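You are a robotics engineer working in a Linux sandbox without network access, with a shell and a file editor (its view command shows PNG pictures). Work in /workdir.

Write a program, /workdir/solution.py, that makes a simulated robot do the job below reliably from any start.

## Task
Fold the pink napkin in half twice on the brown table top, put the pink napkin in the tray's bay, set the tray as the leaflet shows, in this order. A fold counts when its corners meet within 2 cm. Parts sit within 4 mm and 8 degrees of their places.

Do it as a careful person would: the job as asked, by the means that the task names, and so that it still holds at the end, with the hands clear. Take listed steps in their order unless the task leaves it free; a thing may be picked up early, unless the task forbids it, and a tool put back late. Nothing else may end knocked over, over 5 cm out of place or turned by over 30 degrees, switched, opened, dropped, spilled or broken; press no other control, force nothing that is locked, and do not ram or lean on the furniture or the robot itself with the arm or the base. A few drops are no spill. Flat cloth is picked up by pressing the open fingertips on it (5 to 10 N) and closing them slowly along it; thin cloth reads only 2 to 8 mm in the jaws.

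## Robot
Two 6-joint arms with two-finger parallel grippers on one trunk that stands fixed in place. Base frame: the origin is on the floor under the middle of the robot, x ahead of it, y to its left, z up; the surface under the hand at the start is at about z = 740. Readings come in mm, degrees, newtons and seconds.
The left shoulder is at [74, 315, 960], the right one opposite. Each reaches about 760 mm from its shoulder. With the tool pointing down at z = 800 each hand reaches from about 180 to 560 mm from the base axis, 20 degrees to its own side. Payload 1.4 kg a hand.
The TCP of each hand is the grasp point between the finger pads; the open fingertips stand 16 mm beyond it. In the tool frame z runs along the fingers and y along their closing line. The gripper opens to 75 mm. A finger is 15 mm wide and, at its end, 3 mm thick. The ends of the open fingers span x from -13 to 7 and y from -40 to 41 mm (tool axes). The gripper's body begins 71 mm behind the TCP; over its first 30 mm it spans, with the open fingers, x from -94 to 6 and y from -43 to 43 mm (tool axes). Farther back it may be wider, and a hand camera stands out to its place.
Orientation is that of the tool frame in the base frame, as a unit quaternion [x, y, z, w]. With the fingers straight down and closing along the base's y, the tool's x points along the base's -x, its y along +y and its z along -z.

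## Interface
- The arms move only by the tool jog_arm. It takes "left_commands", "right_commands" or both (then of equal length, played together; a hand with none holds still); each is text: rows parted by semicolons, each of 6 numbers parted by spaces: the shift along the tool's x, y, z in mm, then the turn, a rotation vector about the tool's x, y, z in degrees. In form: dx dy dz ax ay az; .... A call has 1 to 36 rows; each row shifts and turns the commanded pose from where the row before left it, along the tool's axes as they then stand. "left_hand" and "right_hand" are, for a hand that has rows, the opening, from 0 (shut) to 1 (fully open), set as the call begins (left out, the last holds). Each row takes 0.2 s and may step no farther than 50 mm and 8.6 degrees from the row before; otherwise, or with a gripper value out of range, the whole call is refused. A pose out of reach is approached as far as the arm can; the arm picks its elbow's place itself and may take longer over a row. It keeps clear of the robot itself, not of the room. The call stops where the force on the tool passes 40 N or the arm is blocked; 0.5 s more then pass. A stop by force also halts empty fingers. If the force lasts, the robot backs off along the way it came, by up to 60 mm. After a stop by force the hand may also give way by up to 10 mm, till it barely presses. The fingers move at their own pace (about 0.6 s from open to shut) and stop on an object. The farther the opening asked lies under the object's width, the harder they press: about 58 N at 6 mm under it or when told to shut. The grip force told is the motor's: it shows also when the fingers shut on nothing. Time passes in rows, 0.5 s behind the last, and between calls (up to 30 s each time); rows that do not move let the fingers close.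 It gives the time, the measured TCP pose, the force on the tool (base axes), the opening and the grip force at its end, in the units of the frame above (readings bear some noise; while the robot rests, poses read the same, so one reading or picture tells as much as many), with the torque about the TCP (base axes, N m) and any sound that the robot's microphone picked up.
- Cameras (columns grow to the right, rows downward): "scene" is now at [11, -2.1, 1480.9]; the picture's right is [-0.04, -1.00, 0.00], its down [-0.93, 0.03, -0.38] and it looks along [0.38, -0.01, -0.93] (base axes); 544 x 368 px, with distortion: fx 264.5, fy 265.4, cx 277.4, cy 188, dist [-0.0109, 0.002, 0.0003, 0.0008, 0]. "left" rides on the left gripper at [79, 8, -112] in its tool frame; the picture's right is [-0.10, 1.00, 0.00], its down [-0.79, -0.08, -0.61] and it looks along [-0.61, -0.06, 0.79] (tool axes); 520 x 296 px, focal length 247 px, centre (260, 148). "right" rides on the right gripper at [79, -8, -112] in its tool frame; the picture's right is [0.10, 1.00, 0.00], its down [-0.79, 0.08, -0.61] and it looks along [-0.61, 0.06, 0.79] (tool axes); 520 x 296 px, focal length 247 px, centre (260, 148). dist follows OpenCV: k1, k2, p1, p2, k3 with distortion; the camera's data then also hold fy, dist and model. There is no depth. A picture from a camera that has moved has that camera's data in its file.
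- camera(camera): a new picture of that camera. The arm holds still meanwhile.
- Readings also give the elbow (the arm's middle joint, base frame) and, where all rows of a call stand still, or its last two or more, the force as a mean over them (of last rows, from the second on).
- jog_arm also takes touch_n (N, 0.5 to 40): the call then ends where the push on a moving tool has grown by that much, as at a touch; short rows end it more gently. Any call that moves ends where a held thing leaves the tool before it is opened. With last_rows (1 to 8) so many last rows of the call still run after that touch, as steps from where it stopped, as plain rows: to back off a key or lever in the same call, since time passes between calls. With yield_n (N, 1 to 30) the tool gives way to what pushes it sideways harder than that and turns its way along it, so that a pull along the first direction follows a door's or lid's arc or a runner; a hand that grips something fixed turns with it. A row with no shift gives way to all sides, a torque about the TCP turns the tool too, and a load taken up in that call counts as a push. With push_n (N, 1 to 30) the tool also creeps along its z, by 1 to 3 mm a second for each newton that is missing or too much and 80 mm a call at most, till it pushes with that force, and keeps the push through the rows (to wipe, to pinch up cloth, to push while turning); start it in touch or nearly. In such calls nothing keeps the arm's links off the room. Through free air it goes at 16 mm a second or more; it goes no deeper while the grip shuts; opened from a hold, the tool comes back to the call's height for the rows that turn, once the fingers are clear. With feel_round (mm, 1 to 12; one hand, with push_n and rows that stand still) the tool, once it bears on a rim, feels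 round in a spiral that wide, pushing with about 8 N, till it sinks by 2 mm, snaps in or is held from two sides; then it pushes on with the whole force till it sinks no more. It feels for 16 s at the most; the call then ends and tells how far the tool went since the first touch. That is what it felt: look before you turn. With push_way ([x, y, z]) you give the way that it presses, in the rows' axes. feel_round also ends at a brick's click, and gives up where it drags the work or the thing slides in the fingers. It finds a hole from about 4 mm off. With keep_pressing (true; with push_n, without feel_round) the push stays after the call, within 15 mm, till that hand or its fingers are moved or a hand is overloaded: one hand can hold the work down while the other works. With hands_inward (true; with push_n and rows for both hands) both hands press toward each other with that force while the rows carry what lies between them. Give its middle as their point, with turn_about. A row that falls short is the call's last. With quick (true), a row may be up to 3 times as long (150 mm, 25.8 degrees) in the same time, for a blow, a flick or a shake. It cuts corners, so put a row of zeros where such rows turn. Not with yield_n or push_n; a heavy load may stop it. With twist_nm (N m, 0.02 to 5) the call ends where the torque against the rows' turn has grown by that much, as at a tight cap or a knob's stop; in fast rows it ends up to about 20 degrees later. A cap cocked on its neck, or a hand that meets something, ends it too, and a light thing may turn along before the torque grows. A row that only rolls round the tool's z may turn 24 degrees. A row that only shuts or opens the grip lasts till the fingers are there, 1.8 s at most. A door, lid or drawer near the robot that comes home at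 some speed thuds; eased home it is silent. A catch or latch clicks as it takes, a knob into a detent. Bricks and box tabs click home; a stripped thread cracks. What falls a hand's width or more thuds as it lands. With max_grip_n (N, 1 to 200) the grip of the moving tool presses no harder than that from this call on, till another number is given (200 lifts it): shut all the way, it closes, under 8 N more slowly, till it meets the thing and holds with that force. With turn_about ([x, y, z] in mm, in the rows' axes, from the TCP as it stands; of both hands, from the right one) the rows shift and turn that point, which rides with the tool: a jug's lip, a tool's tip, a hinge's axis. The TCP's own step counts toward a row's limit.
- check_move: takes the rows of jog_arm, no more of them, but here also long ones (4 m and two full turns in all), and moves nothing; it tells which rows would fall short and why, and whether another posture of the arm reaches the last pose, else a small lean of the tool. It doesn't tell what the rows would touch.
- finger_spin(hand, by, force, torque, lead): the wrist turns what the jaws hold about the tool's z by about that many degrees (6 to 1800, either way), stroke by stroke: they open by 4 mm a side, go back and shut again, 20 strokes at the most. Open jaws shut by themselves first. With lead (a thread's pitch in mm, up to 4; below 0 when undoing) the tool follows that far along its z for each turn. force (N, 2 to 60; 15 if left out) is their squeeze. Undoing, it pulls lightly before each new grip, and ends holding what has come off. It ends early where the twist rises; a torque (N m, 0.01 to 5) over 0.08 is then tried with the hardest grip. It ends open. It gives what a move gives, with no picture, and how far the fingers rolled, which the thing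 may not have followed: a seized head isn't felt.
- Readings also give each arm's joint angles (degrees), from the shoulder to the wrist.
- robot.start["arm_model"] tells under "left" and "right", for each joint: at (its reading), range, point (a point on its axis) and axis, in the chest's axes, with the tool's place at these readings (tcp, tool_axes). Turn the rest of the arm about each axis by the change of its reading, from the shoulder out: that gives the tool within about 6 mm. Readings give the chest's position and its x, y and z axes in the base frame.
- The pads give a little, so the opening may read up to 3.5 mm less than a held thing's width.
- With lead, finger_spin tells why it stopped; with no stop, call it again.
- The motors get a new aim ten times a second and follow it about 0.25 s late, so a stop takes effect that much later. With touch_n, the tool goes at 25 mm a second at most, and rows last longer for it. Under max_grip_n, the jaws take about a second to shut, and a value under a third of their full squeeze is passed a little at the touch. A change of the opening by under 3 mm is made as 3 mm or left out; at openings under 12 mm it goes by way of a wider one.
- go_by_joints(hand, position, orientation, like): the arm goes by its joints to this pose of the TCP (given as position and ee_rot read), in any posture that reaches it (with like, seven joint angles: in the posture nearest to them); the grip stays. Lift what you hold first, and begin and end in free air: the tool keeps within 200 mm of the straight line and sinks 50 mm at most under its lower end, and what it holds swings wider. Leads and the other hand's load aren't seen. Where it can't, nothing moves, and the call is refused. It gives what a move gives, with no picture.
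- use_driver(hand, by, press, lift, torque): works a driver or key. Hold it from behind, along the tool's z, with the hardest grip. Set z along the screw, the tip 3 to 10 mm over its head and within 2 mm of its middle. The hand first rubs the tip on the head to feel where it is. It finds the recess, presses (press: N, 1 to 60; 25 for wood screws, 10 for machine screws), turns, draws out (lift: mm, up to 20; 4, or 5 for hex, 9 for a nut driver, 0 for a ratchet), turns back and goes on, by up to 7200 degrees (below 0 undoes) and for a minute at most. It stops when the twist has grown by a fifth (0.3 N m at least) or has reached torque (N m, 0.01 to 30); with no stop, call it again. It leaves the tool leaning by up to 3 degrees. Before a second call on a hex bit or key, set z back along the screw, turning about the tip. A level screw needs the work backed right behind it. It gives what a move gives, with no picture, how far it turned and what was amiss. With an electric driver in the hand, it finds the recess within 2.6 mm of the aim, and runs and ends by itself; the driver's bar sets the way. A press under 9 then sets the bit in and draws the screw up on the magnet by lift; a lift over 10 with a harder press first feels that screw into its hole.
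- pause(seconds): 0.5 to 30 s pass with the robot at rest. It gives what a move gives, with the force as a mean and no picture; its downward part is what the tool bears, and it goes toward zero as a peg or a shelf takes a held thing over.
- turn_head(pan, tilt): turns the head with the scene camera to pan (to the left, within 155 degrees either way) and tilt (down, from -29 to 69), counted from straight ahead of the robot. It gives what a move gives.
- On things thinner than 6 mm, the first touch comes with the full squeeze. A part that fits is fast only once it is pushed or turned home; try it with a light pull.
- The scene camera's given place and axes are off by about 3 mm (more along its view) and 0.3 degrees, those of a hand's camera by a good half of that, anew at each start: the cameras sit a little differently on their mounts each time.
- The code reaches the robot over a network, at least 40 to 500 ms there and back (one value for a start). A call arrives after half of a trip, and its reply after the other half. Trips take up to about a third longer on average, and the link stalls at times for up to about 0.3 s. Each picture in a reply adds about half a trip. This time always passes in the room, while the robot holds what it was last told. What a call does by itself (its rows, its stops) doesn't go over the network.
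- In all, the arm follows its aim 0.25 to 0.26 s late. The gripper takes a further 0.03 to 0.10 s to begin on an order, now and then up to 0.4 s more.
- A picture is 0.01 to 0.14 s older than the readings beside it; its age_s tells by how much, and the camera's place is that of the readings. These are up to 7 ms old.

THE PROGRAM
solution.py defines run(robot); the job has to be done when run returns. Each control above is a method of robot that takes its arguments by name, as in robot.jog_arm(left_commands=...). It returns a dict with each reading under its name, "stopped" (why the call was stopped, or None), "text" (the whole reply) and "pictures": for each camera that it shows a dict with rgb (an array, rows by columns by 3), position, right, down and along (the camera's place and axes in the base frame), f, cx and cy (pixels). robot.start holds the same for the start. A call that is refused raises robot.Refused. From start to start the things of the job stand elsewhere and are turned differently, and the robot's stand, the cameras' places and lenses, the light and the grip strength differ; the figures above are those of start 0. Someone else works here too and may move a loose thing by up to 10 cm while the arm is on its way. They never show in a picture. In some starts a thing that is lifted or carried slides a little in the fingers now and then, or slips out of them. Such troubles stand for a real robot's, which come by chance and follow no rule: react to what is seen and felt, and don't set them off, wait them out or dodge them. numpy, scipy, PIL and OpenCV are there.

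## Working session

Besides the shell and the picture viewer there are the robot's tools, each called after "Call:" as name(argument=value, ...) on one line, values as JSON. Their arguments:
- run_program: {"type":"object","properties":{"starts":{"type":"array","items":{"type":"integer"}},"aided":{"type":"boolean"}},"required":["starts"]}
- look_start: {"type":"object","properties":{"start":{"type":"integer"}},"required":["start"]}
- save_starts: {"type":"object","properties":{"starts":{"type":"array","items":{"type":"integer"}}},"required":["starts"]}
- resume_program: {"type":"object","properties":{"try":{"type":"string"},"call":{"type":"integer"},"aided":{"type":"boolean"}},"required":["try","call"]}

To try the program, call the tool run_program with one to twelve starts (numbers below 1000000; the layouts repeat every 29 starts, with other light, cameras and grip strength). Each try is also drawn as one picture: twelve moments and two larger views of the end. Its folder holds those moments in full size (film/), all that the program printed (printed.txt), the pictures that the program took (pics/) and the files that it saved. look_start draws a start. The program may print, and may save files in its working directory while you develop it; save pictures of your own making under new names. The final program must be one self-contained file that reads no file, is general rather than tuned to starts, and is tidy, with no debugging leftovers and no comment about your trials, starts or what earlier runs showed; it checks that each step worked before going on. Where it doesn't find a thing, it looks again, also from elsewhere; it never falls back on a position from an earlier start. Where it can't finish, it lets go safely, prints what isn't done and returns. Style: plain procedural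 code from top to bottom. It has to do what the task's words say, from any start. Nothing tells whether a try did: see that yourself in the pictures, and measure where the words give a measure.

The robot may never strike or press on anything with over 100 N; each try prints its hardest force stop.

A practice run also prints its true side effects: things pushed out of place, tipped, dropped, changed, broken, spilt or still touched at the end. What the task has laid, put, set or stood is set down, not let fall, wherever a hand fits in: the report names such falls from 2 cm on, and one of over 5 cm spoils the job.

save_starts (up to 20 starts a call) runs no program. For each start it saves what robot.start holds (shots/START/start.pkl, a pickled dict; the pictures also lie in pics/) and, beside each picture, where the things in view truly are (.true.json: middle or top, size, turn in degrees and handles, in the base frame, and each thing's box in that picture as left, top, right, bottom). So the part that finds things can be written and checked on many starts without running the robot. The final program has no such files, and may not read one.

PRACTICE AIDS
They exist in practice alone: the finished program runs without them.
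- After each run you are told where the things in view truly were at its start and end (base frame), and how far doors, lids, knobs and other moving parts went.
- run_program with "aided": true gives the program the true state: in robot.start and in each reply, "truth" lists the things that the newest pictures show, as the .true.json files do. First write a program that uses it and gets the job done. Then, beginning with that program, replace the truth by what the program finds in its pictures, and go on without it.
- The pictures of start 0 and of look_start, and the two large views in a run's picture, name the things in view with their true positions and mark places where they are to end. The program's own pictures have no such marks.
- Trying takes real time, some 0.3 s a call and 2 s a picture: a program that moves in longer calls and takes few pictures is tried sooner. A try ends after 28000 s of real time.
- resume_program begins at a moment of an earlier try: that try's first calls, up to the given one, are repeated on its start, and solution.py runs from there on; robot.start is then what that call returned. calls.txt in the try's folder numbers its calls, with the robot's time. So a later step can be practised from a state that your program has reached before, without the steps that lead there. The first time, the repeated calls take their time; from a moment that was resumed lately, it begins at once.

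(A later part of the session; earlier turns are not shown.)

Call:
run_program(starts=[116,117,119,121,123,126,130,131,135,138,142,144], aided=true)

```text
start 116: the program ran to its end; ended at 455 s after 177 calls; force stops 2, the hardest at 40 N; side effects: none; picture: runs/066_start116/film.png
truly, at the start (base frame, mm): pink napkin middle [425.0, 104.0, 740.0], its own corners [[260.0, 274.0, 741.0], [258.0, -50.0, 741.0], [581.0, -59.0, 742.0], [584.0, 265.0, 741.0]], 100% lying open; brown table top top [590.0, 100.0, 740.0], turned -90.0 degrees; tray's bay top [365.0, -225.0, 748.0], turned -90.0 degrees; toasting flute middle [416.0, 327.0, 799.0], turned -170.0 degrees; copper bottle sleeve middle [311.0, 423.0, 762.0], turned -159.0 degrees; slim vase middle [288.0, 340.0, 782.0], turned -84.0 degrees; toasting flute middle [604.0, 490.0, 799.0], turned 100.0 degrees; small sparkling wine bottle middle [603.0, 378.0, 832.0], turned 172.0 degrees; silk rose middle [280.0, 249.0, 750.0], turned 36.0 degrees; rose block middle [410.0, 485.0, 761.0], turned -90.0 degrees; oak toast tray middle [400.0, -225.0, 754.0], turned -90.0 degrees
truly, at the end (base frame, mm): pink napkin middle [370.0, -231.0, 752.0], its own corners [[453.0, -161.0, 750.0], [454.0, -158.0, 751.0], [455.0, -166.0, 751.0], [450.0, -168.0, 749.0]], 27% lying open; brown table top top [590.0, 100.0, 740.0], turned -90.0 degrees; tray's bay top [365.0, -225.0, 748.0], turned -90.0 degrees; toasting flute middle [416.0, 327.0, 799.0], turned -170.0 degrees; copper bottle sleeve middle [311.0, 423.0, 762.0], turned -159.0 degrees; slim vase middle [288.0, 340.0, 782.0], turned -84.0 degrees; toasting flute middle [604.0, 490.0, 799.0], turned 100.0 degrees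; small sparkling wine bottle middle [603.0, 378.0, 832.0], turned 172.0 degrees; silk rose middle [512.0, 394.0, 749.0], turned -178.0 degrees; oak toast tray middle [400.0, -225.0, 754.0], turned -90.0 degrees; leaflet middle [774.0, 107.0, 873.0], turned -97.0 degrees; rose block middle [410.0, 485.0, 761.0], turned -90.0 degrees

start 117: the program ran to its end; ended at 690 s after 249 calls; force stops 0; side effects: none; picture: runs/066_start117/film.png
truly, at the start (base frame, mm): pink napkin middle [391.0, -7.0, 740.0], its own corners [[236.0, 171.0, 741.0], [216.0, -152.0, 741.0], [538.0, -177.0, 742.0], [556.0, 145.0, 746.0]], 100% lying open; brown table top top [540.0, 0.0, 740.0], turned -90.0 degrees; tray's bay top [315.0, -325.0, 748.0], turned -90.0 degrees; toasting flute middle [230.0, 414.0, 799.0], turned 43.0 degrees; copper bottle sleeve middle [201.0, 209.0, 762.0], turned -179.0 degrees; slim vase middle [594.0, 345.0, 782.0], turned -37.0 degrees; toasting flute middle [472.0, 445.0, 799.0], turned 22.0 degrees; small sparkling wine bottle middle [278.0, 215.0, 832.0], turned -94.0 degrees; silk rose middle [205.0, 303.0, 749.0], turned 112.0 degrees; rose block middle [360.0, 385.0, 761.0], turned -90.0 degrees; oak toast tray middle [350.0, -325.0, 754.0], turned -90.0 degrees; leaflet middle [654.0, 77.0, 873.0], turned -88.0 degrees
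truly, at the end (base frame, mm): pink napkin middle [447.0, 27.0, 742.0], its own corners [[523.0, 191.0, 741.0], [523.0, -126.0, 741.0], [493.0, -132.0, 741.0], [492.0, 184.0, 741.0]], 50% lying open; brown table top top [540.0, 0.0, 740.0], turned -90.0 degrees; tray's bay top [315.0, -325.0, 748.0], turned -90.0 degrees; toasting flute middle [230.0, 414.0, 799.0], turned 43.0 degrees; copper bottle sleeve middle [450.0, 280.0, 762.0], turned 171.0 degrees; slim vase middle [594.0, 345.0, 782.0], turned -37.0 degrees; toasting flute middle [472.0, 445.0, 799.0], turned 22.0 degrees; small sparkling wine bottle middle [281.0, 506.0, 832.0], turned -32.0 degrees; silk rose middle [205.0, 303.0, 749.0], turned 112.0 degrees; rose block middle [360.0, 385.0, 761.0], turned -90.0 degrees; oak toast tray middle [350.0, -325.0, 754.0], turned -90.0 degrees
A mishap: an edge of the napkin is not to be seen.
A mishap: an edge of the napkin is not to be seen.
A mishap: an edge of the napkin is not to be seen.
A mishap: an edge of the napkin is not to be seen.
A mishap: the napkin has been moved.
A mishap: the napkin has been moved.
A mishap: the napkin has been moved.
A mishap: the napkin has been moved.
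A mishap: the napkin has been moved.
Stopped, because the napkin has been moved. Not done: fold it again, put it in the bay, set the sleeve, set the bottle, set the vase, set the rose, set the flute, set the flute.

start 119: the program ran to its end; ended at 503 s after 233 calls; force stops 0; side effects: none; picture: runs/066_start119/film.png
truly, at the start (base frame, mm): pink napkin middle [375.0, 54.0, 740.0], its own corners [[210.0, 224.0, 741.0], [208.0, -100.0, 741.0], [531.0, -109.0, 742.0], [534.0, 215.0, 741.0]], 100% lying open; brown table top top [540.0, 50.0, 740.0], turned -90.0 degrees; tray's bay top [315.0, -275.0, 748.0], turned -90.0 degrees; toasting flute middle [235.0, 391.0, 799.0], turned 139.0 degrees; copper bottle sleeve middle [239.0, 268.0, 762.0], turned 101.0 degrees; slim vase middle [344.0, 343.0, 782.0], turned -167.0 degrees; toasting flute middle [444.0, 355.0, 799.0], turned -42.0 degrees; small sparkling wine bottle middle [562.0, 297.0, 832.0], turned -130.0 degrees; silk rose middle [412.0, 253.0, 749.0], turned 100.0 degrees; rose block middle [360.0, 435.0, 761.0], turned -90.0 degrees; oak toast tray middle [350.0, -275.0, 754.0], turned -90.0 degrees
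truly, at the end (base frame, mm): pink napkin middle [326.0, -279.0, 752.0], its own corners [[409.0, -208.0, 750.0], [407.0, -204.0, 750.0], [407.0, -209.0, 751.0], [407.0, -213.0, 749.0]], 26% lying open; brown table top top [540.0, 50.0, 740.0], turned -90.0 degrees; tray's bay top [315.0, -275.0, 748.0], turned -90.0 degrees; toasting flute middle [235.0, 391.0, 799.0], turned 139.0 degrees; copper bottle sleeve middle [277.0, 517.0, 762.0], turned 121.0 degrees; slim vase middle [344.0, 343.0, 782.0], turned -167.0 degrees; toasting flute middle [444.0, 355.0, 799.0], turned -42.0 degrees; small sparkling wine bottle middle [573.0, 366.0, 832.0], turned -120.0 degrees; silk rose middle [498.0, 449.0, 749.0], turned 117.0 degrees; oak toast tray middle [350.0, -275.0, 754.0], turned -90.0 degrees; leaflet middle [696.0, 17.0, 873.0], turned -99.0 degrees; rose block middle [360.0, 435.0, 761.0], turned -90.0 degrees

start 121: the program ran to its end; ended at 521 s after 204 calls; force stops 1, the hardest at 40 N; side effects: none; picture: runs/066_start121/film.png
truly, at the start (base frame, mm): pink napkin middle [391.0, -55.0, 740.0], its own corners [[217.0, 105.0, 741.0], [234.0, -218.0, 741.0], [556.0, -207.0, 743.0], [540.0, 115.0, 741.0]], 100% lying open; brown table top top [590.0, -50.0, 740.0], turned -90.0 degrees; tray's bay top [365.0, -375.0, 748.0], turned -90.0 degrees; toasting flute middle [672.0, 218.0, 799.0], turned -177.0 degrees; copper bottle sleeve middle [336.0, 234.0, 762.0], turned 98.0 degrees; slim vase middle [275.0, 311.0, 782.0], turned -14.0 degrees; toasting flute middle [586.0, 163.0, 799.0], turned -61.0 degrees; small sparkling wine bottle middle [424.0, 164.0, 832.0], turned 5.0 degrees; silk rose middle [277.0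, 407.0, 749.0], turned 123.0 degrees; rose block middle [410.0, 335.0, 761.0], turned -90.0 degrees; oak toast tray middle [400.0, -375.0, 754.0], turned -90.0 degrees
truly, at the end (base frame, mm): pink napkin middle [371.0, -370.0, 751.0], its own corners [[448.0, -288.0, 750.0], [442.0, -289.0, 751.0], [446.0, -299.0, 752.0], [447.0, -293.0, 749.0]], 27% lying open; brown table top top [590.0, -50.0, 740.0], turned -90.0 degrees; tray's bay top [365.0, -375.0, 748.0], turned -90.0 degrees; toasting flute middle [672.0, 218.0, 799.0], turned -177.0 degrees; copper bottle sleeve middle [336.0, 234.0, 762.0], turned 98.0 degrees; toasting flute middle [544.0, 232.0, 799.0], turned -42.0 degrees; small sparkling wine bottle middle [512.0, 353.0, 832.0], turned 35.0 degrees; silk rose middle [277.0, 407.0, 749.0], turned 123.0 degrees; oak toast tray middle [400.0, -375.0, 754.0], turned -90.0 degrees; leaflet middle [778.0, -114.0, 873.0], turned -109.0 degrees; rose block middle [410.0, 335.0, 761.0], turned -90.0 degrees

start 123: the program ran to its end; ended at 445 s after 180 calls; force stops 0; side effects: none; picture: runs/066_start123/film.png
truly, at the start (base frame, mm): pink napkin middle [506.0, 103.0, 740.0], its own corners [[336.0, 267.0, 741.0], [344.0, -56.0, 741.0], [666.0, -54.0, 743.0], [660.0, 268.0, 741.0]], 100% lying open; brown table top top [640.0, 100.0, 740.0], turned -90.0 degrees; tray's bay top [415.0, -225.0, 748.0], turned -90.0 degrees; toasting flute middle [369.0, 297.0, 799.0], turned -90.0 degrees; copper bottle sleeve middle [347.0, 378.0, 762.0], turned 32.0 degrees; slim vase middle [565.0, 308.0, 782.0], turned -173.0 degrees; toasting flute middle [349.0, 572.0, 799.0], turned -71.0 degrees; small sparkling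 wine bottle middle [493.0, 328.0, 832.0], turned 60.0 degrees; silk rose middle [616.0, 484.0, 749.0], turned -143.0 degrees; rose block middle [460.0, 485.0, 761.0], turned -90.0 degrees; oak toast tray middle [450.0, -225.0, 754.0], turned -90.0 degrees
truly, at the end (base frame, mm): pink napkin middle [453.0, 111.0, 742.0], its own corners [[512.0, 262.0, 742.0], [511.0, -54.0, 742.0], [294.0, -34.0, 741.0], [328.0, 288.0, 741.0]], 84% lying open; brown table top top [640.0, 100.0, 740.0], turned -90.0 degrees; tray's bay top [415.0, -225.0, 748.0], turned -90.0 degrees; toasting flute middle [569.0, 420.0, 799.0], turned -47.0 degrees; copper bottle sleeve middle [347.0, 378.0, 762.0], turned 32.0 degrees; slim vase middle [552.0, 633.0, 782.0], turned 99.0 degrees; toasting flute middle [349.0, 572.0, 799.0], turned -71.0 degrees; small sparkling wine bottle middle [452.0, 595.0, 832.0], turned 100.0 degrees; silk rose middle [616.0, 484.0, 749.0], turned -143.0 degrees; rose block middle [460.0, 485.0, 761.0], turned -90.0 degrees; oak toast tray middle [450.0, -225.0, 754.0], turned -90.0 degrees
A mishap: an edge of the napkin is not to be seen.
A mishap: an edge of the napkin is not to be seen.
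A mishap: an edge of the napkin is not to be seen.
A mishap: an edge of the napkin is not to be seen.
A mishap: an edge of the napkin is not to be seen.
Stopped, because an edge of the napkin is not to be seen. Not done: fold it, fold it again, put it in the bay, set the sleeve, set the bottle, set the vase, set the rose, set the flute, set the flute.

start 126: the program ran to its end; ended at 451 s after 190 calls; force stops 0; side effects: none; picture: runs/066_start126/film.png
truly, at the start (base frame, mm): pink napkin middle [475.0, -96.0, 740.0], its own corners [[310.0, 74.0, 741.0], [308.0, -250.0, 741.0], [631.0, -259.0, 742.0], [634.0, 65.0, 741.0]], 100% lying open; brown table top top [640.0, -100.0, 740.0], turned -90.0 degrees; tray's bay top [415.0, -425.0, 748.0], turned -90.0 degrees; toasting flute middle [511.0, 198.0, 799.0], turned -103.0 degrees; copper bottle sleeve middle [699.0, 171.0, 762.0], turned -114.0 degrees; slim vase middle [486.0, 107.0, 782.0], turned 174.0 degrees; toasting flute middle [684.0, 60.0, 799.0], turned -78.0 degrees; small sparkling wine bottle middle [356.0, 279.0, 832.0], turned 28.0 degrees; silk rose middle [343.0, 94.0, 750.0], turned -152.0 degrees; rose block middle [460.0, 285.0, 761.0], turned -90.0 degrees; oak toast tray middle [450.0, -425.0, 754.0], turned -90.0 degrees
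truly, at the end (base frame, mm): pink napkin middle [475.0, -96.0, 740.0], its own corners [[310.0, 74.0, 741.0], [308.0, -250.0, 741.0], [631.0, -259.0, 742.0], [634.0, 65.0, 741.0]], 100% lying open; brown table top top [640.0, -100.0, 740.0], turned -90.0 degrees; tray's bay top [415.0, -425.0, 748.0], turned -90.0 degrees; toasting flute middle [511.0, 198.0, 799.0], turned -103.0 degrees; copper bottle sleeve middle [450.0, 418.0, 762.0], turned -115.0 degrees; slim vase middle [618.0, 270.0, 782.0], turned -166.0 degrees; toasting flute middle [567.0, 375.0, 799.0], turned -87.0 degrees; small sparkling wine bottle middle [356.0, 279.0, 832.0], turned 28.0 degrees; silk rose middle [343.0, 94.0, 750.0], turned -152.0 degrees; oak toast tray middle [450.0, -425.0, 754.0], turned -90.0 degrees; rose block middle [460.0, 285.0, 761.0], turned -90.0 degrees
A mishap: the hands have no room beside the napkin.
A mishap: the hands have no room beside the napkin.
A mishap: the hands have no room beside the napkin.
A mishap: the hands have no room beside the napkin.
A mishap: the hands have no room beside the napkin.
Stopped, because the hands have no room beside the napkin. Not done: turn the napkin over, fold it, fold it again, put it in the bay, set the sleeve, set the bottle, set the vase, set the rose, set the flute, set the flute.

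start 130: the program ran to its end; ended at 572 s after 240 calls; force stops 0; side effects: none; picture: runs/066_start130/film.png
truly, at the start (base frame, mm): pink napkin middle [525.0, -96.0, 740.0], its own corners [[360.0, 74.0, 741.0], [358.0, -250.0, 741.0], [681.0, -259.0, 742.0], [684.0, 65.0, 741.0]], 100% lying open; brown table top top [690.0, -100.0, 740.0], turned -90.0 degrees; tray's bay top [465.0, -425.0, 748.0], turned -90.0 degrees; toasting flute middle [362.0, 231.0, 799.0], turned 100.0 degrees; copper bottle sleeve middle [398.0, 328.0, 762.0], turned -61.0 degrees; slim vase middle [658.0, 325.0, 782.0], turned 38.0 degrees; toasting flute middle [516.0, 144.0, 799.0], turned 151.0 degrees; small sparkling wine bottle middle [661.0, 153.0, 832.0], turned 83.0 degrees; silk rose middle [381.0, 156.0, 749.0], turned 83.0 degrees; rose block middle [510.0, 285.0, 761.0], turned -90.0 degrees; oak toast tray middle [500.0, -425.0, 754.0], turned -90.0 degrees
truly, at the end (base frame, mm): pink napkin middle [471.0, -424.0, 752.0], its own corners [[538.0, -323.0, 749.0], [545.0, -360.0, 750.0], [549.0, -368.0, 751.0], [545.0, -336.0, 749.0]], 29% lying open; brown table top top [690.0, -100.0, 740.0], turned -90.0 degrees; tray's bay top [465.0, -425.0, 748.0], turned -90.0 degrees; copper bottle sleeve middle [398.0, 328.0, 762.0], turned -61.0 degrees; slim vase middle [658.0, 325.0, 782.0], turned 38.0 degrees; toasting flute middle [524.0, 417.0, 799.0], turned 169.0 degrees; small sparkling wine bottle middle [633.0, 220.0, 832.0], turned 83.0 degrees; silk rose middle [407.0, 452.0, 749.0], turned 124.0 degrees; oak toast tray middle [500.0, -425.0, 754.0], turned -90.0 degrees; rose block middle [510.0, 285.0, 761.0],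 turned -90.0 degrees; leaflet middle [884.0, -87.0, 873.0], turned -100.0 degrees

start 131: the program ran to its end; ended at 442 s after 175 calls; force stops 0; side effects: none; picture: runs/066_start131/film.png
truly, at the start (base frame, mm): pink napkin middle [361.0, 5.0, 740.0], its own corners [[197.0, 175.0, 741.0], [194.0, -148.0, 741.0], [516.0, -157.0, 743.0], [520.0, 165.0, 741.0]], 100% lying open; brown table top top [540.0, 0.0, 740.0], turned -90.0 degrees; tray's bay top [315.0, -325.0, 748.0], turned -90.0 degrees; toasting flute middle [244.0, 355.0, 799.0], turned 104.0 degrees; copper bottle sleeve middle [554.0, 282.0, 762.0], turned -42.0 degrees; slim vase middle [324.0, 476.0, 782.0], turned 150.0 degrees; toasting flute middle [456.0, 219.0, 799.0], turned 84.0 degrees; small sparkling wine bottle middle [300.0, 249.0, 832.0], turned -19.0 degrees; silk rose middle [528.0, 417.0, 749.0], turned 31.0 degrees; oak toast tray middle [350.0, -325.0, 754.0], turned -90.0 degrees; rose block middle [360.0, 385.0, 761.0], turned -90.0 degrees
truly, at the end (base frame, mm): pink napkin middle [318.0, -330.0, 753.0], its own corners [[397.0, -260.0, 750.0], [395.0, -258.0, 750.0], [404.0, -279.0, 752.0], [404.0, -259.0, 749.0]], 26% lying open; brown table top top [540.0, 0.0, 740.0], turned -90.0 degrees; tray's bay top [315.0, -325.0, 748.0], turned -90.0 degrees; toasting flute middle [244.0, 355.0, 799.0], turned 104.0 degrees; copper bottle sleeve middle [554.0, 282.0, 762.0], turned -42.0 degrees; slim vase middle [324.0, 476.0, 782.0], turned 150.0 degrees; toasting flute middle [456.0, 219.0, 799.0], turned 84.0 degrees; small sparkling wine bottle middle [446.0, 317.0, 832.0], turned -9.0 degrees; silk rose middle [528.0,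 417.0, 749.0], turned 31.0 degrees; oak toast tray middle [350.0, -325.0, 754.0], turned -90.0 degrees; leaflet middle [716.0, 50.0, 873.0], turned -90.0 degrees; rose block middle [360.0, 385.0, 761.0], turned -90.0 degrees

start 135: the program ran to its end; ended at 452 s after 170 calls; force stops 0; side effects: none; picture: runs/066_start135/film.png
truly, at the start (base frame, mm): pink napkin middle [399.0, -110.0, 740.0], its own corners [[238.0, 63.0, 741.0], [229.0, -260.0, 741.0], [551.0, -275.0, 742.0], [561.0, 47.0, 741.0]], 100% lying open; brown table top top [590.0, -100.0, 740.0], turned -90.0 degrees; tray's bay top [365.0, -425.0, 748.0], turned -90.0 degrees; toasting flute middle [309.0, 113.0, 799.0], turned 35.0 degrees; copper bottle sleeve middle [695.0, 143.0, 762.0], turned -71.0 degrees; slim vase middle [494.0, 233.0, 782.0], turned 52.0 degrees; toasting flute middle [458.0, 368.0, 799.0], turned -93.0 degrees; small sparkling wine bottle middle [363.0, 192.0, 832.0], turned 88.0 degrees; silk rose middle [379.0, 351.0, 750.0], turned 76.0 degrees; rose block middle [388.0, 309.0, 761.0], turned -87.0 degrees; oak toast tray middle [400.0, -425.0, 754.0], turned -90.0 degrees
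truly, at the end (base frame, mm): pink napkin middle [370.0, -426.0, 751.0], its own corners [[453.0, -336.0, 750.0], [442.0, -364.0, 751.0], [444.0, -371.0, 752.0], [451.0, -340.0, 749.0]], 30% lying open; brown table top top [590.0, -100.0, 740.0], turned -90.0 degrees; tray's bay top [365.0, -425.0, 748.0], turned -90.0 degrees; toasting flute middle [309.0, 113.0, 799.0], turned 35.0 degrees; copper bottle sleeve middle [695.0, 143.0, 762.0], turned -71.0 degrees; slim vase middle [494.0, 233.0, 782.0], turned 52.0 degrees; toasting flute middle [458.0, 368.0, 799.0], turned -93.0 degrees; small sparkling wine bottle middle [363.0, 192.0, 832.0], turned 88.0 degrees; oak toast tray middle [400.0, -425.0, 754.0], turned -90.0 degrees; leaflet middle [786.0, -233.0, 873.0], turned -89.0 degrees; rose block middle [388.0, 309.0, 761.0], turned -87.0 degrees

start 138: the program ran to its end; ended at 489 s after 205 calls; force stops 1, the hardest at 40 N; side effects: none; picture: runs/066_start138/film.png
truly, at the start (base frame, mm): pink napkin middle [525.0, 104.0, 740.0], its own corners [[360.0, 274.0, 741.0], [358.0, -50.0, 741.0], [681.0, -59.0, 742.0], [684.0, 265.0, 741.0]], 100% lying open; brown table top top [690.0, 100.0, 740.0], turned -90.0 degrees; tray's bay top [465.0, -225.0, 748.0], turned -90.0 degrees; toasting flute middle [565.0, 314.0, 799.0], turned -140.0 degrees; copper bottle sleeve middle [394.0, 404.0, 762.0], turned -71.0 degrees; slim vase middle [417.0, 502.0, 782.0], turned 147.0 degrees; toasting flute middle [630.0, 575.0, 799.0], turned 121.0 degrees; small sparkling wine bottle middle [733.0, 363.0, 832.0], turned 40.0 degrees; silk rose middle [448.0, 301.0, 750.0], turned 40.0 degrees; oak toast tray middle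 [500.0, -225.0, 754.0], turned -90.0 degrees; rose block middle [510.0, 485.0, 761.0], turned -90.0 degrees
truly, at the end (base frame, mm): pink napkin middle [466.0, -227.0, 752.0], its own corners [[537.0, -159.0, 749.0], [532.0, -123.0, 749.0], [537.0, -134.0, 749.0], [537.0, -169.0, 749.0]], 30% lying open; brown table top top [690.0, 100.0, 740.0], turned -90.0 degrees; tray's bay top [465.0, -225.0, 748.0], turned -90.0 degrees; toasting flute middle [594.0, 385.0, 799.0], turned -131.0 degrees; copper bottle sleeve middle [394.0, 404.0, 762.0], turned -71.0 degrees; slim vase middle [417.0, 502.0, 782.0], turned 147.0 degrees; toasting flute middle [630.0, 575.0, 799.0], turned 121.0 degrees; small sparkling wine bottle middle [733.0, 363.0, 832.0], turned 40.0 degrees; silk rose middle [443.0, 599.0, 749.0], turned 123.0 degrees; oak toast tray middle [500.0, -225.0, 754.0], turned -90.0 degrees; rose block middle [510.0, 485.0, 761.0], turned -90.0 degrees; leaflet middle [836.0, -55.0, 873.0], turned -86.0 degrees

start 142: the program ran to its end; ended at 455 s after 175 calls; force stops 0; side effects: none; picture: runs/066_start142/film.png
truly, at the start (base frame, mm): pink napkin middle [473.0, -55.0, 740.0], its own corners [[309.0, 115.0, 741.0], [306.0, -209.0, 741.0], [628.0, -217.0, 743.0], [632.0, 106.0, 741.0]], 100% lying open; brown table top top [590.0, -50.0, 740.0], turned -90.0 degrees; tray's bay top [365.0, -375.0, 748.0], turned -90.0 degrees; toasting flute middle [490.0, 415.0, 799.0], turned 177.0 degrees; copper bottle sleeve middle [342.0, 199.0, 762.0], turned 178.0 degrees; slim vase middle [276.0, 203.0, 782.0], turned 176.0 degrees; toasting flute middle [659.0, 191.0, 799.0], turned 166.0 degrees; small sparkling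 wine bottle middle [444.0, 197.0, 832.0], turned 34.0 degrees; silk rose middle [613.0, 298.0, 749.0], turned 149.0 degrees; rose block middle [410.0, 335.0, 761.0], turned -90.0 degrees; oak toast tray middle [400.0, -375.0, 754.0], turned -90.0 degrees
truly, at the end (base frame, mm): pink napkin middle [366.0, -370.0, 753.0], its own corners [[449.0, -292.0, 750.0], [437.0, -314.0, 751.0], [445.0, -314.0, 751.0], [448.0, -294.0, 749.0]], 26% lying open; brown table top top [590.0, -50.0, 740.0], turned -90.0 degrees; tray's bay top [365.0, -375.0, 748.0], turned -90.0 degrees; toasting flute middle [490.0, 415.0, 799.0], turned 177.0 degrees; copper bottle sleeve middle [342.0, 199.0, 762.0], turned 178.0 degrees; slim vase middle [276.0, 203.0, 782.0], turned 176.0 degrees; toasting flute middle [659.0, 191.0, 799.0], turned 166.0 degrees; small sparkling wine bottle middle [490.0, 262.0, 832.0], turned 54.0 degrees; silk rose middle [613.0, 298.0, 749.0], turned 149.0 degrees; oak toast tray middle [400.0, -375.0, 754.0], turned -90.0 degrees; rose block middle [410.0, 335.0, 761.0], turned -90.0 degrees; leaflet middle [789.0, -187.0, 873.0], turned -99.0 degrees

start 144: the program ran to its end; ended at 173 s after 85 calls; force stops 0; side effects: none; picture: runs/066_start144/film.png
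truly, at the start (base frame, mm): pink napkin middle [525.0, 54.0, 740.0], its own corners [[360.0, 224.0, 741.0], [358.0, -100.0, 741.0], [681.0, -109.0, 742.0], [684.0, 215.0, 741.0]], 100% lying open; brown table top top [690.0, 50.0, 740.0], turned -90.0 degrees; tray's bay top [465.0, -275.0, 748.0], turned -90.0 degrees; toasting flute middle [417.0, 344.0, 799.0], turned -91.0 degrees; copper bottle sleeve middle [434.0, 274.0, 762.0], turned -180.0 degrees; slim vase middle [411.0, 470.0, 782.0], turned 0.0 degrees; toasting flute middle [557.0, 300.0, 799.0], turned 33.0 degrees; small sparkling wine bottle middle [672.0, 304.0, 832.0], turned 148.0 degrees; silk rose middle [499.0, 189.0, 750.0], turned 112.0 degrees; rose block middle [510.0, 435.0, 761.0], turned -90.0 degrees; oak toast tray middle [500.0, -275.0, 754.0], turned -90.0 degrees
truly, at the end (base frame, mm): pink napkin middle [525.0, 54.0, 740.0], its own corners [[360.0, 224.0, 741.0], [358.0, -100.0, 741.0], [681.0, -109.0, 742.0], [684.0, 215.0, 741.0]], 100% lying open; brown table top top [690.0, 50.0, 740.0], turned -90.0 degrees; tray's bay top [465.0, -275.0, 748.0], turned -90.0 degrees; toasting flute middle [417.0, 344.0, 799.0], turned -91.0 degrees; copper bottle sleeve middle [434.0, 274.0, 762.0], turned -180.0 degrees; slim vase middle [411.0, 470.0, 782.0], turned 0.0 degrees; toasting flute middle [557.0, 300.0, 799.0], turned 33.0 degrees; small sparkling wine bottle middle [672.0, 304.0, 832.0], turned 148.0 degrees; silk rose middle [499.0, 189.0, 750.0], turned 112.0 degrees; rose block middle [510.0, 435.0, 761.0], turned -90.0 degrees
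Stopped, because the right camera does not agree with the head camera. Not done: turn the napkin over, fold it, fold it again, put it in the bay, set the sleeve, set the bottle, set the vase, set the rose, set the flute, set the flute.
```

```bash
cd /workdir/runs; for r in 066*; do echo "== ${r:9} L$(( ${r:9} % 29 ))"; grep -E "NAP[234]|strip|  ?end |landed|STOPPED" $r/dbg.txt | head -7 | cut -d' ' -f2- | sed -E 's/ +/ /g; s/\[ /[/g; s/ top.*//; s/the commanded.*//' | cut -c1-140; done
```

```text
== 116 L0
t315 NAP2 c0 [541 292 742] c3 [-3 -8 -1] c1 [-19 -318 0] c2-c1 [-6 -10 0]
t329 strip [367. -28.4 -2.4] size 151.9 322.9 c [160 327 154 8 149 -1 157 319]
t341 STOPPED stopped in row 6 (left hand): the force on the tool passed its limit at 40 N (the readings are from after the stop); 
t342 STOPPED stopped in row 2 (left hand): the force on the tool passed its limit at 40 N (the readings are from after the stop); 
t377 end [182.6 144.8] guess 242.9 c [140 242 153 -62 148 -69 139 233] holds [23.6 31.4] [123.5 24.6]
t386 landed c0 [522 198 742] x [0 -3 -11 -3] y [0 -28 -32 -8] z [0 33 42 -1] MAX 53.9
t391 NAP3 c0 [522 198 742] x [0 0 3 -3] y [0 14 7 -8] z [0 -1 2 -1] MAX 22.2
== 117 L1
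t448 NAP2 c0 [523 191 741] c3 [-31 -7 0] c1 [0 -317 0] c2-c1 [-30 -6 0]
t462 strip [372.3 -133.9 0.6] size 150.8 318.9 c [153 323 150 6 120 0 122 316]
t489 strip [371.7 -133. 0.1] size 151.1 319.0 c [151 323 151 6 121 0 120 316]
t537 strip [371.6 -133.1 -0. ] size 151.1 319.1 c [151 324 151 7 121 1 120 317]
t592 strip [371.6 -132.7 -0.1] size 151.1 318.8 c [151 323 151 6 121 0 120 316]
t640 strip [371.8 -132.7 0.1] size 151.1 318.7 c [151 323 151 6 121 0 120 316]
== 119 L3
t370 NAP2 c0 [540 241 742] c3 [-1 -8 -1] c1 [-14 -319 1] c2-c1 [-3 -6 0]
t383 strip [371.1 -70.4 -1.8] size 149.4 321.4 c [159 316 155 -2 152 -8 158 308]
t432 end [189.7 148.5] guess 241.4 c [145 230 152 -72 148 -76 145 223] holds [25.8 31.5] [124.1 26.8]
t440 landed c0 [530 148 742] x [0 -10 -16 -2] y [0 -32 -36 -7] z [0 39 43 -1] MAX 58.3
t445 NAP3 c0 [533 150 742] x [0 -9 -4 -2] y [0 13 8 -7] z [0 -1 8 -1] MAX 21.2
t503 NAP4 c0 [409 -208 750] x [0 -2 -2 -2] y [0 4 -1 -5] z [0 0 1 -1] MAX 9.1
== 121 L5
t371 NAP2 c0 [539 130 741] c3 [-13 -30 0] c1 [14 -320 2] c2-c1 [-3 -7 0]
t386 strip [397.3 -202.7 2.8] size 152.8 319.3 c [157 325 156 5 152 -1 143 296]
t437 end [233.2 149.9] guess 239.3 c [147 238 149 -62 142 -68 132 211] holds [27.7 29.7] [129.9 29.3]
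t447 landed c0 [535 42 741] x [0 -4 -10 -14] y [0 -39 -44 -28] z [0 35 42 0] MAX 61.6
t452 NAP3 c0 [536 43 741] x [0 -7 -3 -15] y [0 -1 -8 -28] z [0 1 3 -1] MAX 31.8
t493 STOPPED stopped in row 9 (right hand): the force on the tool passed its limit at 40 N (the readings are from after the stop); 
t520 NAP4 c0 [448 -288 750] x [0 -6 -2 -1] y [0 -1 -11 -5] z [0 1 2 -1] MAX 11.4
== 123 L7
== 126 L10
== 130 L14
t427 NAP2 c0 [505 97 741] c3 [9 -11 0] c1 [21 -319 3] c2-c1 [2 -14 -1]
t442 strip [374.4 -243. 2.8] size 154.1 321.9 c [146 333 152 13 153 0 155 321]
t491 end [241.1 165.6] guess 241.9 c [154 247 140 -51 139 -59 162 235] holds [23.4 31.7] [125.4 24.6]
t501 landed c0 [515 20 741] c3 [10 -17 0] c1 [13 -67 60] c2-c1 [-1 -5 11]
t506 NAP3 c0 [515 20 741] x [0 7 13 10] y [0 -31 -37 -17] z [0 1 2 0] MAX 39.3
t572 NAP4 c0 [538 -323 749] x [0 7 11 7] y [0 -37 -45 -13] z [0 1 2 0] MAX 46.4
== 131 L15
t297 NAP2 c0 [530 182 743] c3 [10 -1 -2] c1 [-12 -314 -1] c2-c1 [-3 -7 1]
t311 strip [360. -122.9 -4. ] size 155.0 319.5 c [148 316 158 2 155 -5 158 315]
t362 end [227.9 147.8] guess 239.5 c [135 229 152 -69 147 -73 144 228] holds [24.5 32.4] [126.1 28.2]
t371 landed c0 [515 84 743] x [0 -7 -11 9] y [0 -23 -27 -2] z [0 37 43 -2] MAX 55.2
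t376 NAP3 c0 [514 84 742] x [0 -7 -3 9] y [0 14 9 -2] z [0 -1 3 -1] MAX 22.6
t442 NAP4 c0 [397 -260 750] x [0 -2 7 7] y [0 2 -19 1] z [0 0 2 -1] MAX 22.9
== 135 L19
t306 NAP2 c0 [518 82 742] c3 [2 -5 -1] c1 [6 -318 0] c2-c1 [-2 -8 0]
t325 strip [372.5 -244.2 0.9] size 155.9 321.7 c [150 323 151 5 149 -2 152 318]
t373 end [240.9 154.9] guess 241.7 c [146 241 137 -57 135 -60 147 235] holds [23.7 29.6] [125.1 28. ]
t381 landed c0 [519 -4 742] c3 [1 -7 -1] c1 [-7 -62 72] c2-c1 [-3 -4 4]
t385 NAP3 c0 [519 -4 742] x [0 -13 -11 1] y [0 -17 -22 -7] z [0 1 1 -1] MAX 24.6
t452 NAP4 c0 [453 -336 750] x [0 -11 -9 -2] y [0 -28 -35 -4] z [0 1 2 -1] MAX 36.2
== 138 L22
t346 NAP2 c0 [512 285 741] c3 [1 -8 0] c1 [14 -316 1] c2-c1 [-6 -15 0]
t360 strip [375.6 -47.1 2.3] size 153.4 324.8 c [149 326 150 10 144 -4 150 318]
t373 STOPPED stopped in row 7 (left hand): the force on the tool passed its limit at 40 N (the readings are from after the stop); 
t408 end [133.6 nan] guess 244.8 c [130 240 150 -64 143 -70 130 231] holds [26.3 32.6] [124.4 24.6]
t417 landed c0 [502 194 744] x [0 8 -1 1] y [0 -23 -32 -9] z [0 35 40 -3] MAX 51.2
t422 NAP3 c0 [502 194 741] x [0 -8 -2 1] y [0 45 34 -10] z [0 0 0 0] MAX 55.7
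t488 NAP4 c0 [537 -159 749] x [0 -5 0 0] y [0 36 25 -10] z [0 0 0 0] MAX 46.3
== 142 L26
t302 NAP2 c0 [525 133 750] c3 [-30 -10 -9] c1 [-1 -315 -8] c2-c1 [0 -8 0]
t318 strip [369.1 -185.3 -0.2] size 151.4 318.2 c [154 318 154 3 154 -4 124 308]
t370 end [227.8 146.1] guess 238.2 c [141 233 152 -68 151 -73 142 228] holds [25.6 32.4] [125. 26.]
t380 landed c0 [518 42 741] x [0 -13 -14 0] y [0 -33 -37 -6] z [0 35 41 0] MAX 57.0
t385 NAP3 c0 [517 42 741] x [0 -21 -11 1] y [0 4 5 -6] z [0 0 0 0] MAX 24.2
t454 NAP4 c0 [449 -292 750] x [0 -12 -4 -1] y [0 -22 -22 -2] z [0 1 1 -1] MAX 25.1
== 144 L28
```

```bash
cd /workdir/dev; wc -l src/*.py; cat build.sh exp.sh; ls ../runs | tail -20
```

```text
  296 src/10_core.py
  207 src/20_plan.py
  186 src/30_vision.py
  123 src/34_find.py
  110 src/36_things.py
  192 src/38_survey.py
  404 src/40_napkin.py
  435 src/50_parts.py
  102 src/60_main.py
 2055 total
#!/bin/bash
# build.sh            -> final
# [CK="glob of checkpoints"] build.sh dev [exp]  -> with the logging wrapper (and an experiment)
cd /workdir/dev
cat src/*.py > lib.py
if [ "$1" = dev ]; then shift
  { cat lib.py; echo "CK=["; if [ -n "$CK" ]; then (cd ../runs; for f in $CK; do echo "'$(base64 -w0 $f)',"; done); fi; echo "]"; cat devwrap.py "$@"; } > ../solution.py
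else grep -v '# DEV$' lib.py > ../solution.py; fi
python3 -m py_compile ../solution.py
#!/bin/bash
# exp.sh "ck glob" script "python lines"
cd /workdir/dev; echo "$3" > params.py; CK="$1" ./build.sh dev $2 params.py
064_start21
064_start7
065_start11
065_start12
065_start2
065_start21
065_start22
065_start7
066_start116
066_start117
066_start119
066_start121
066_start123
066_start126
066_start130
066_start131
066_start135
066_start138
066_start142
066_start144
```

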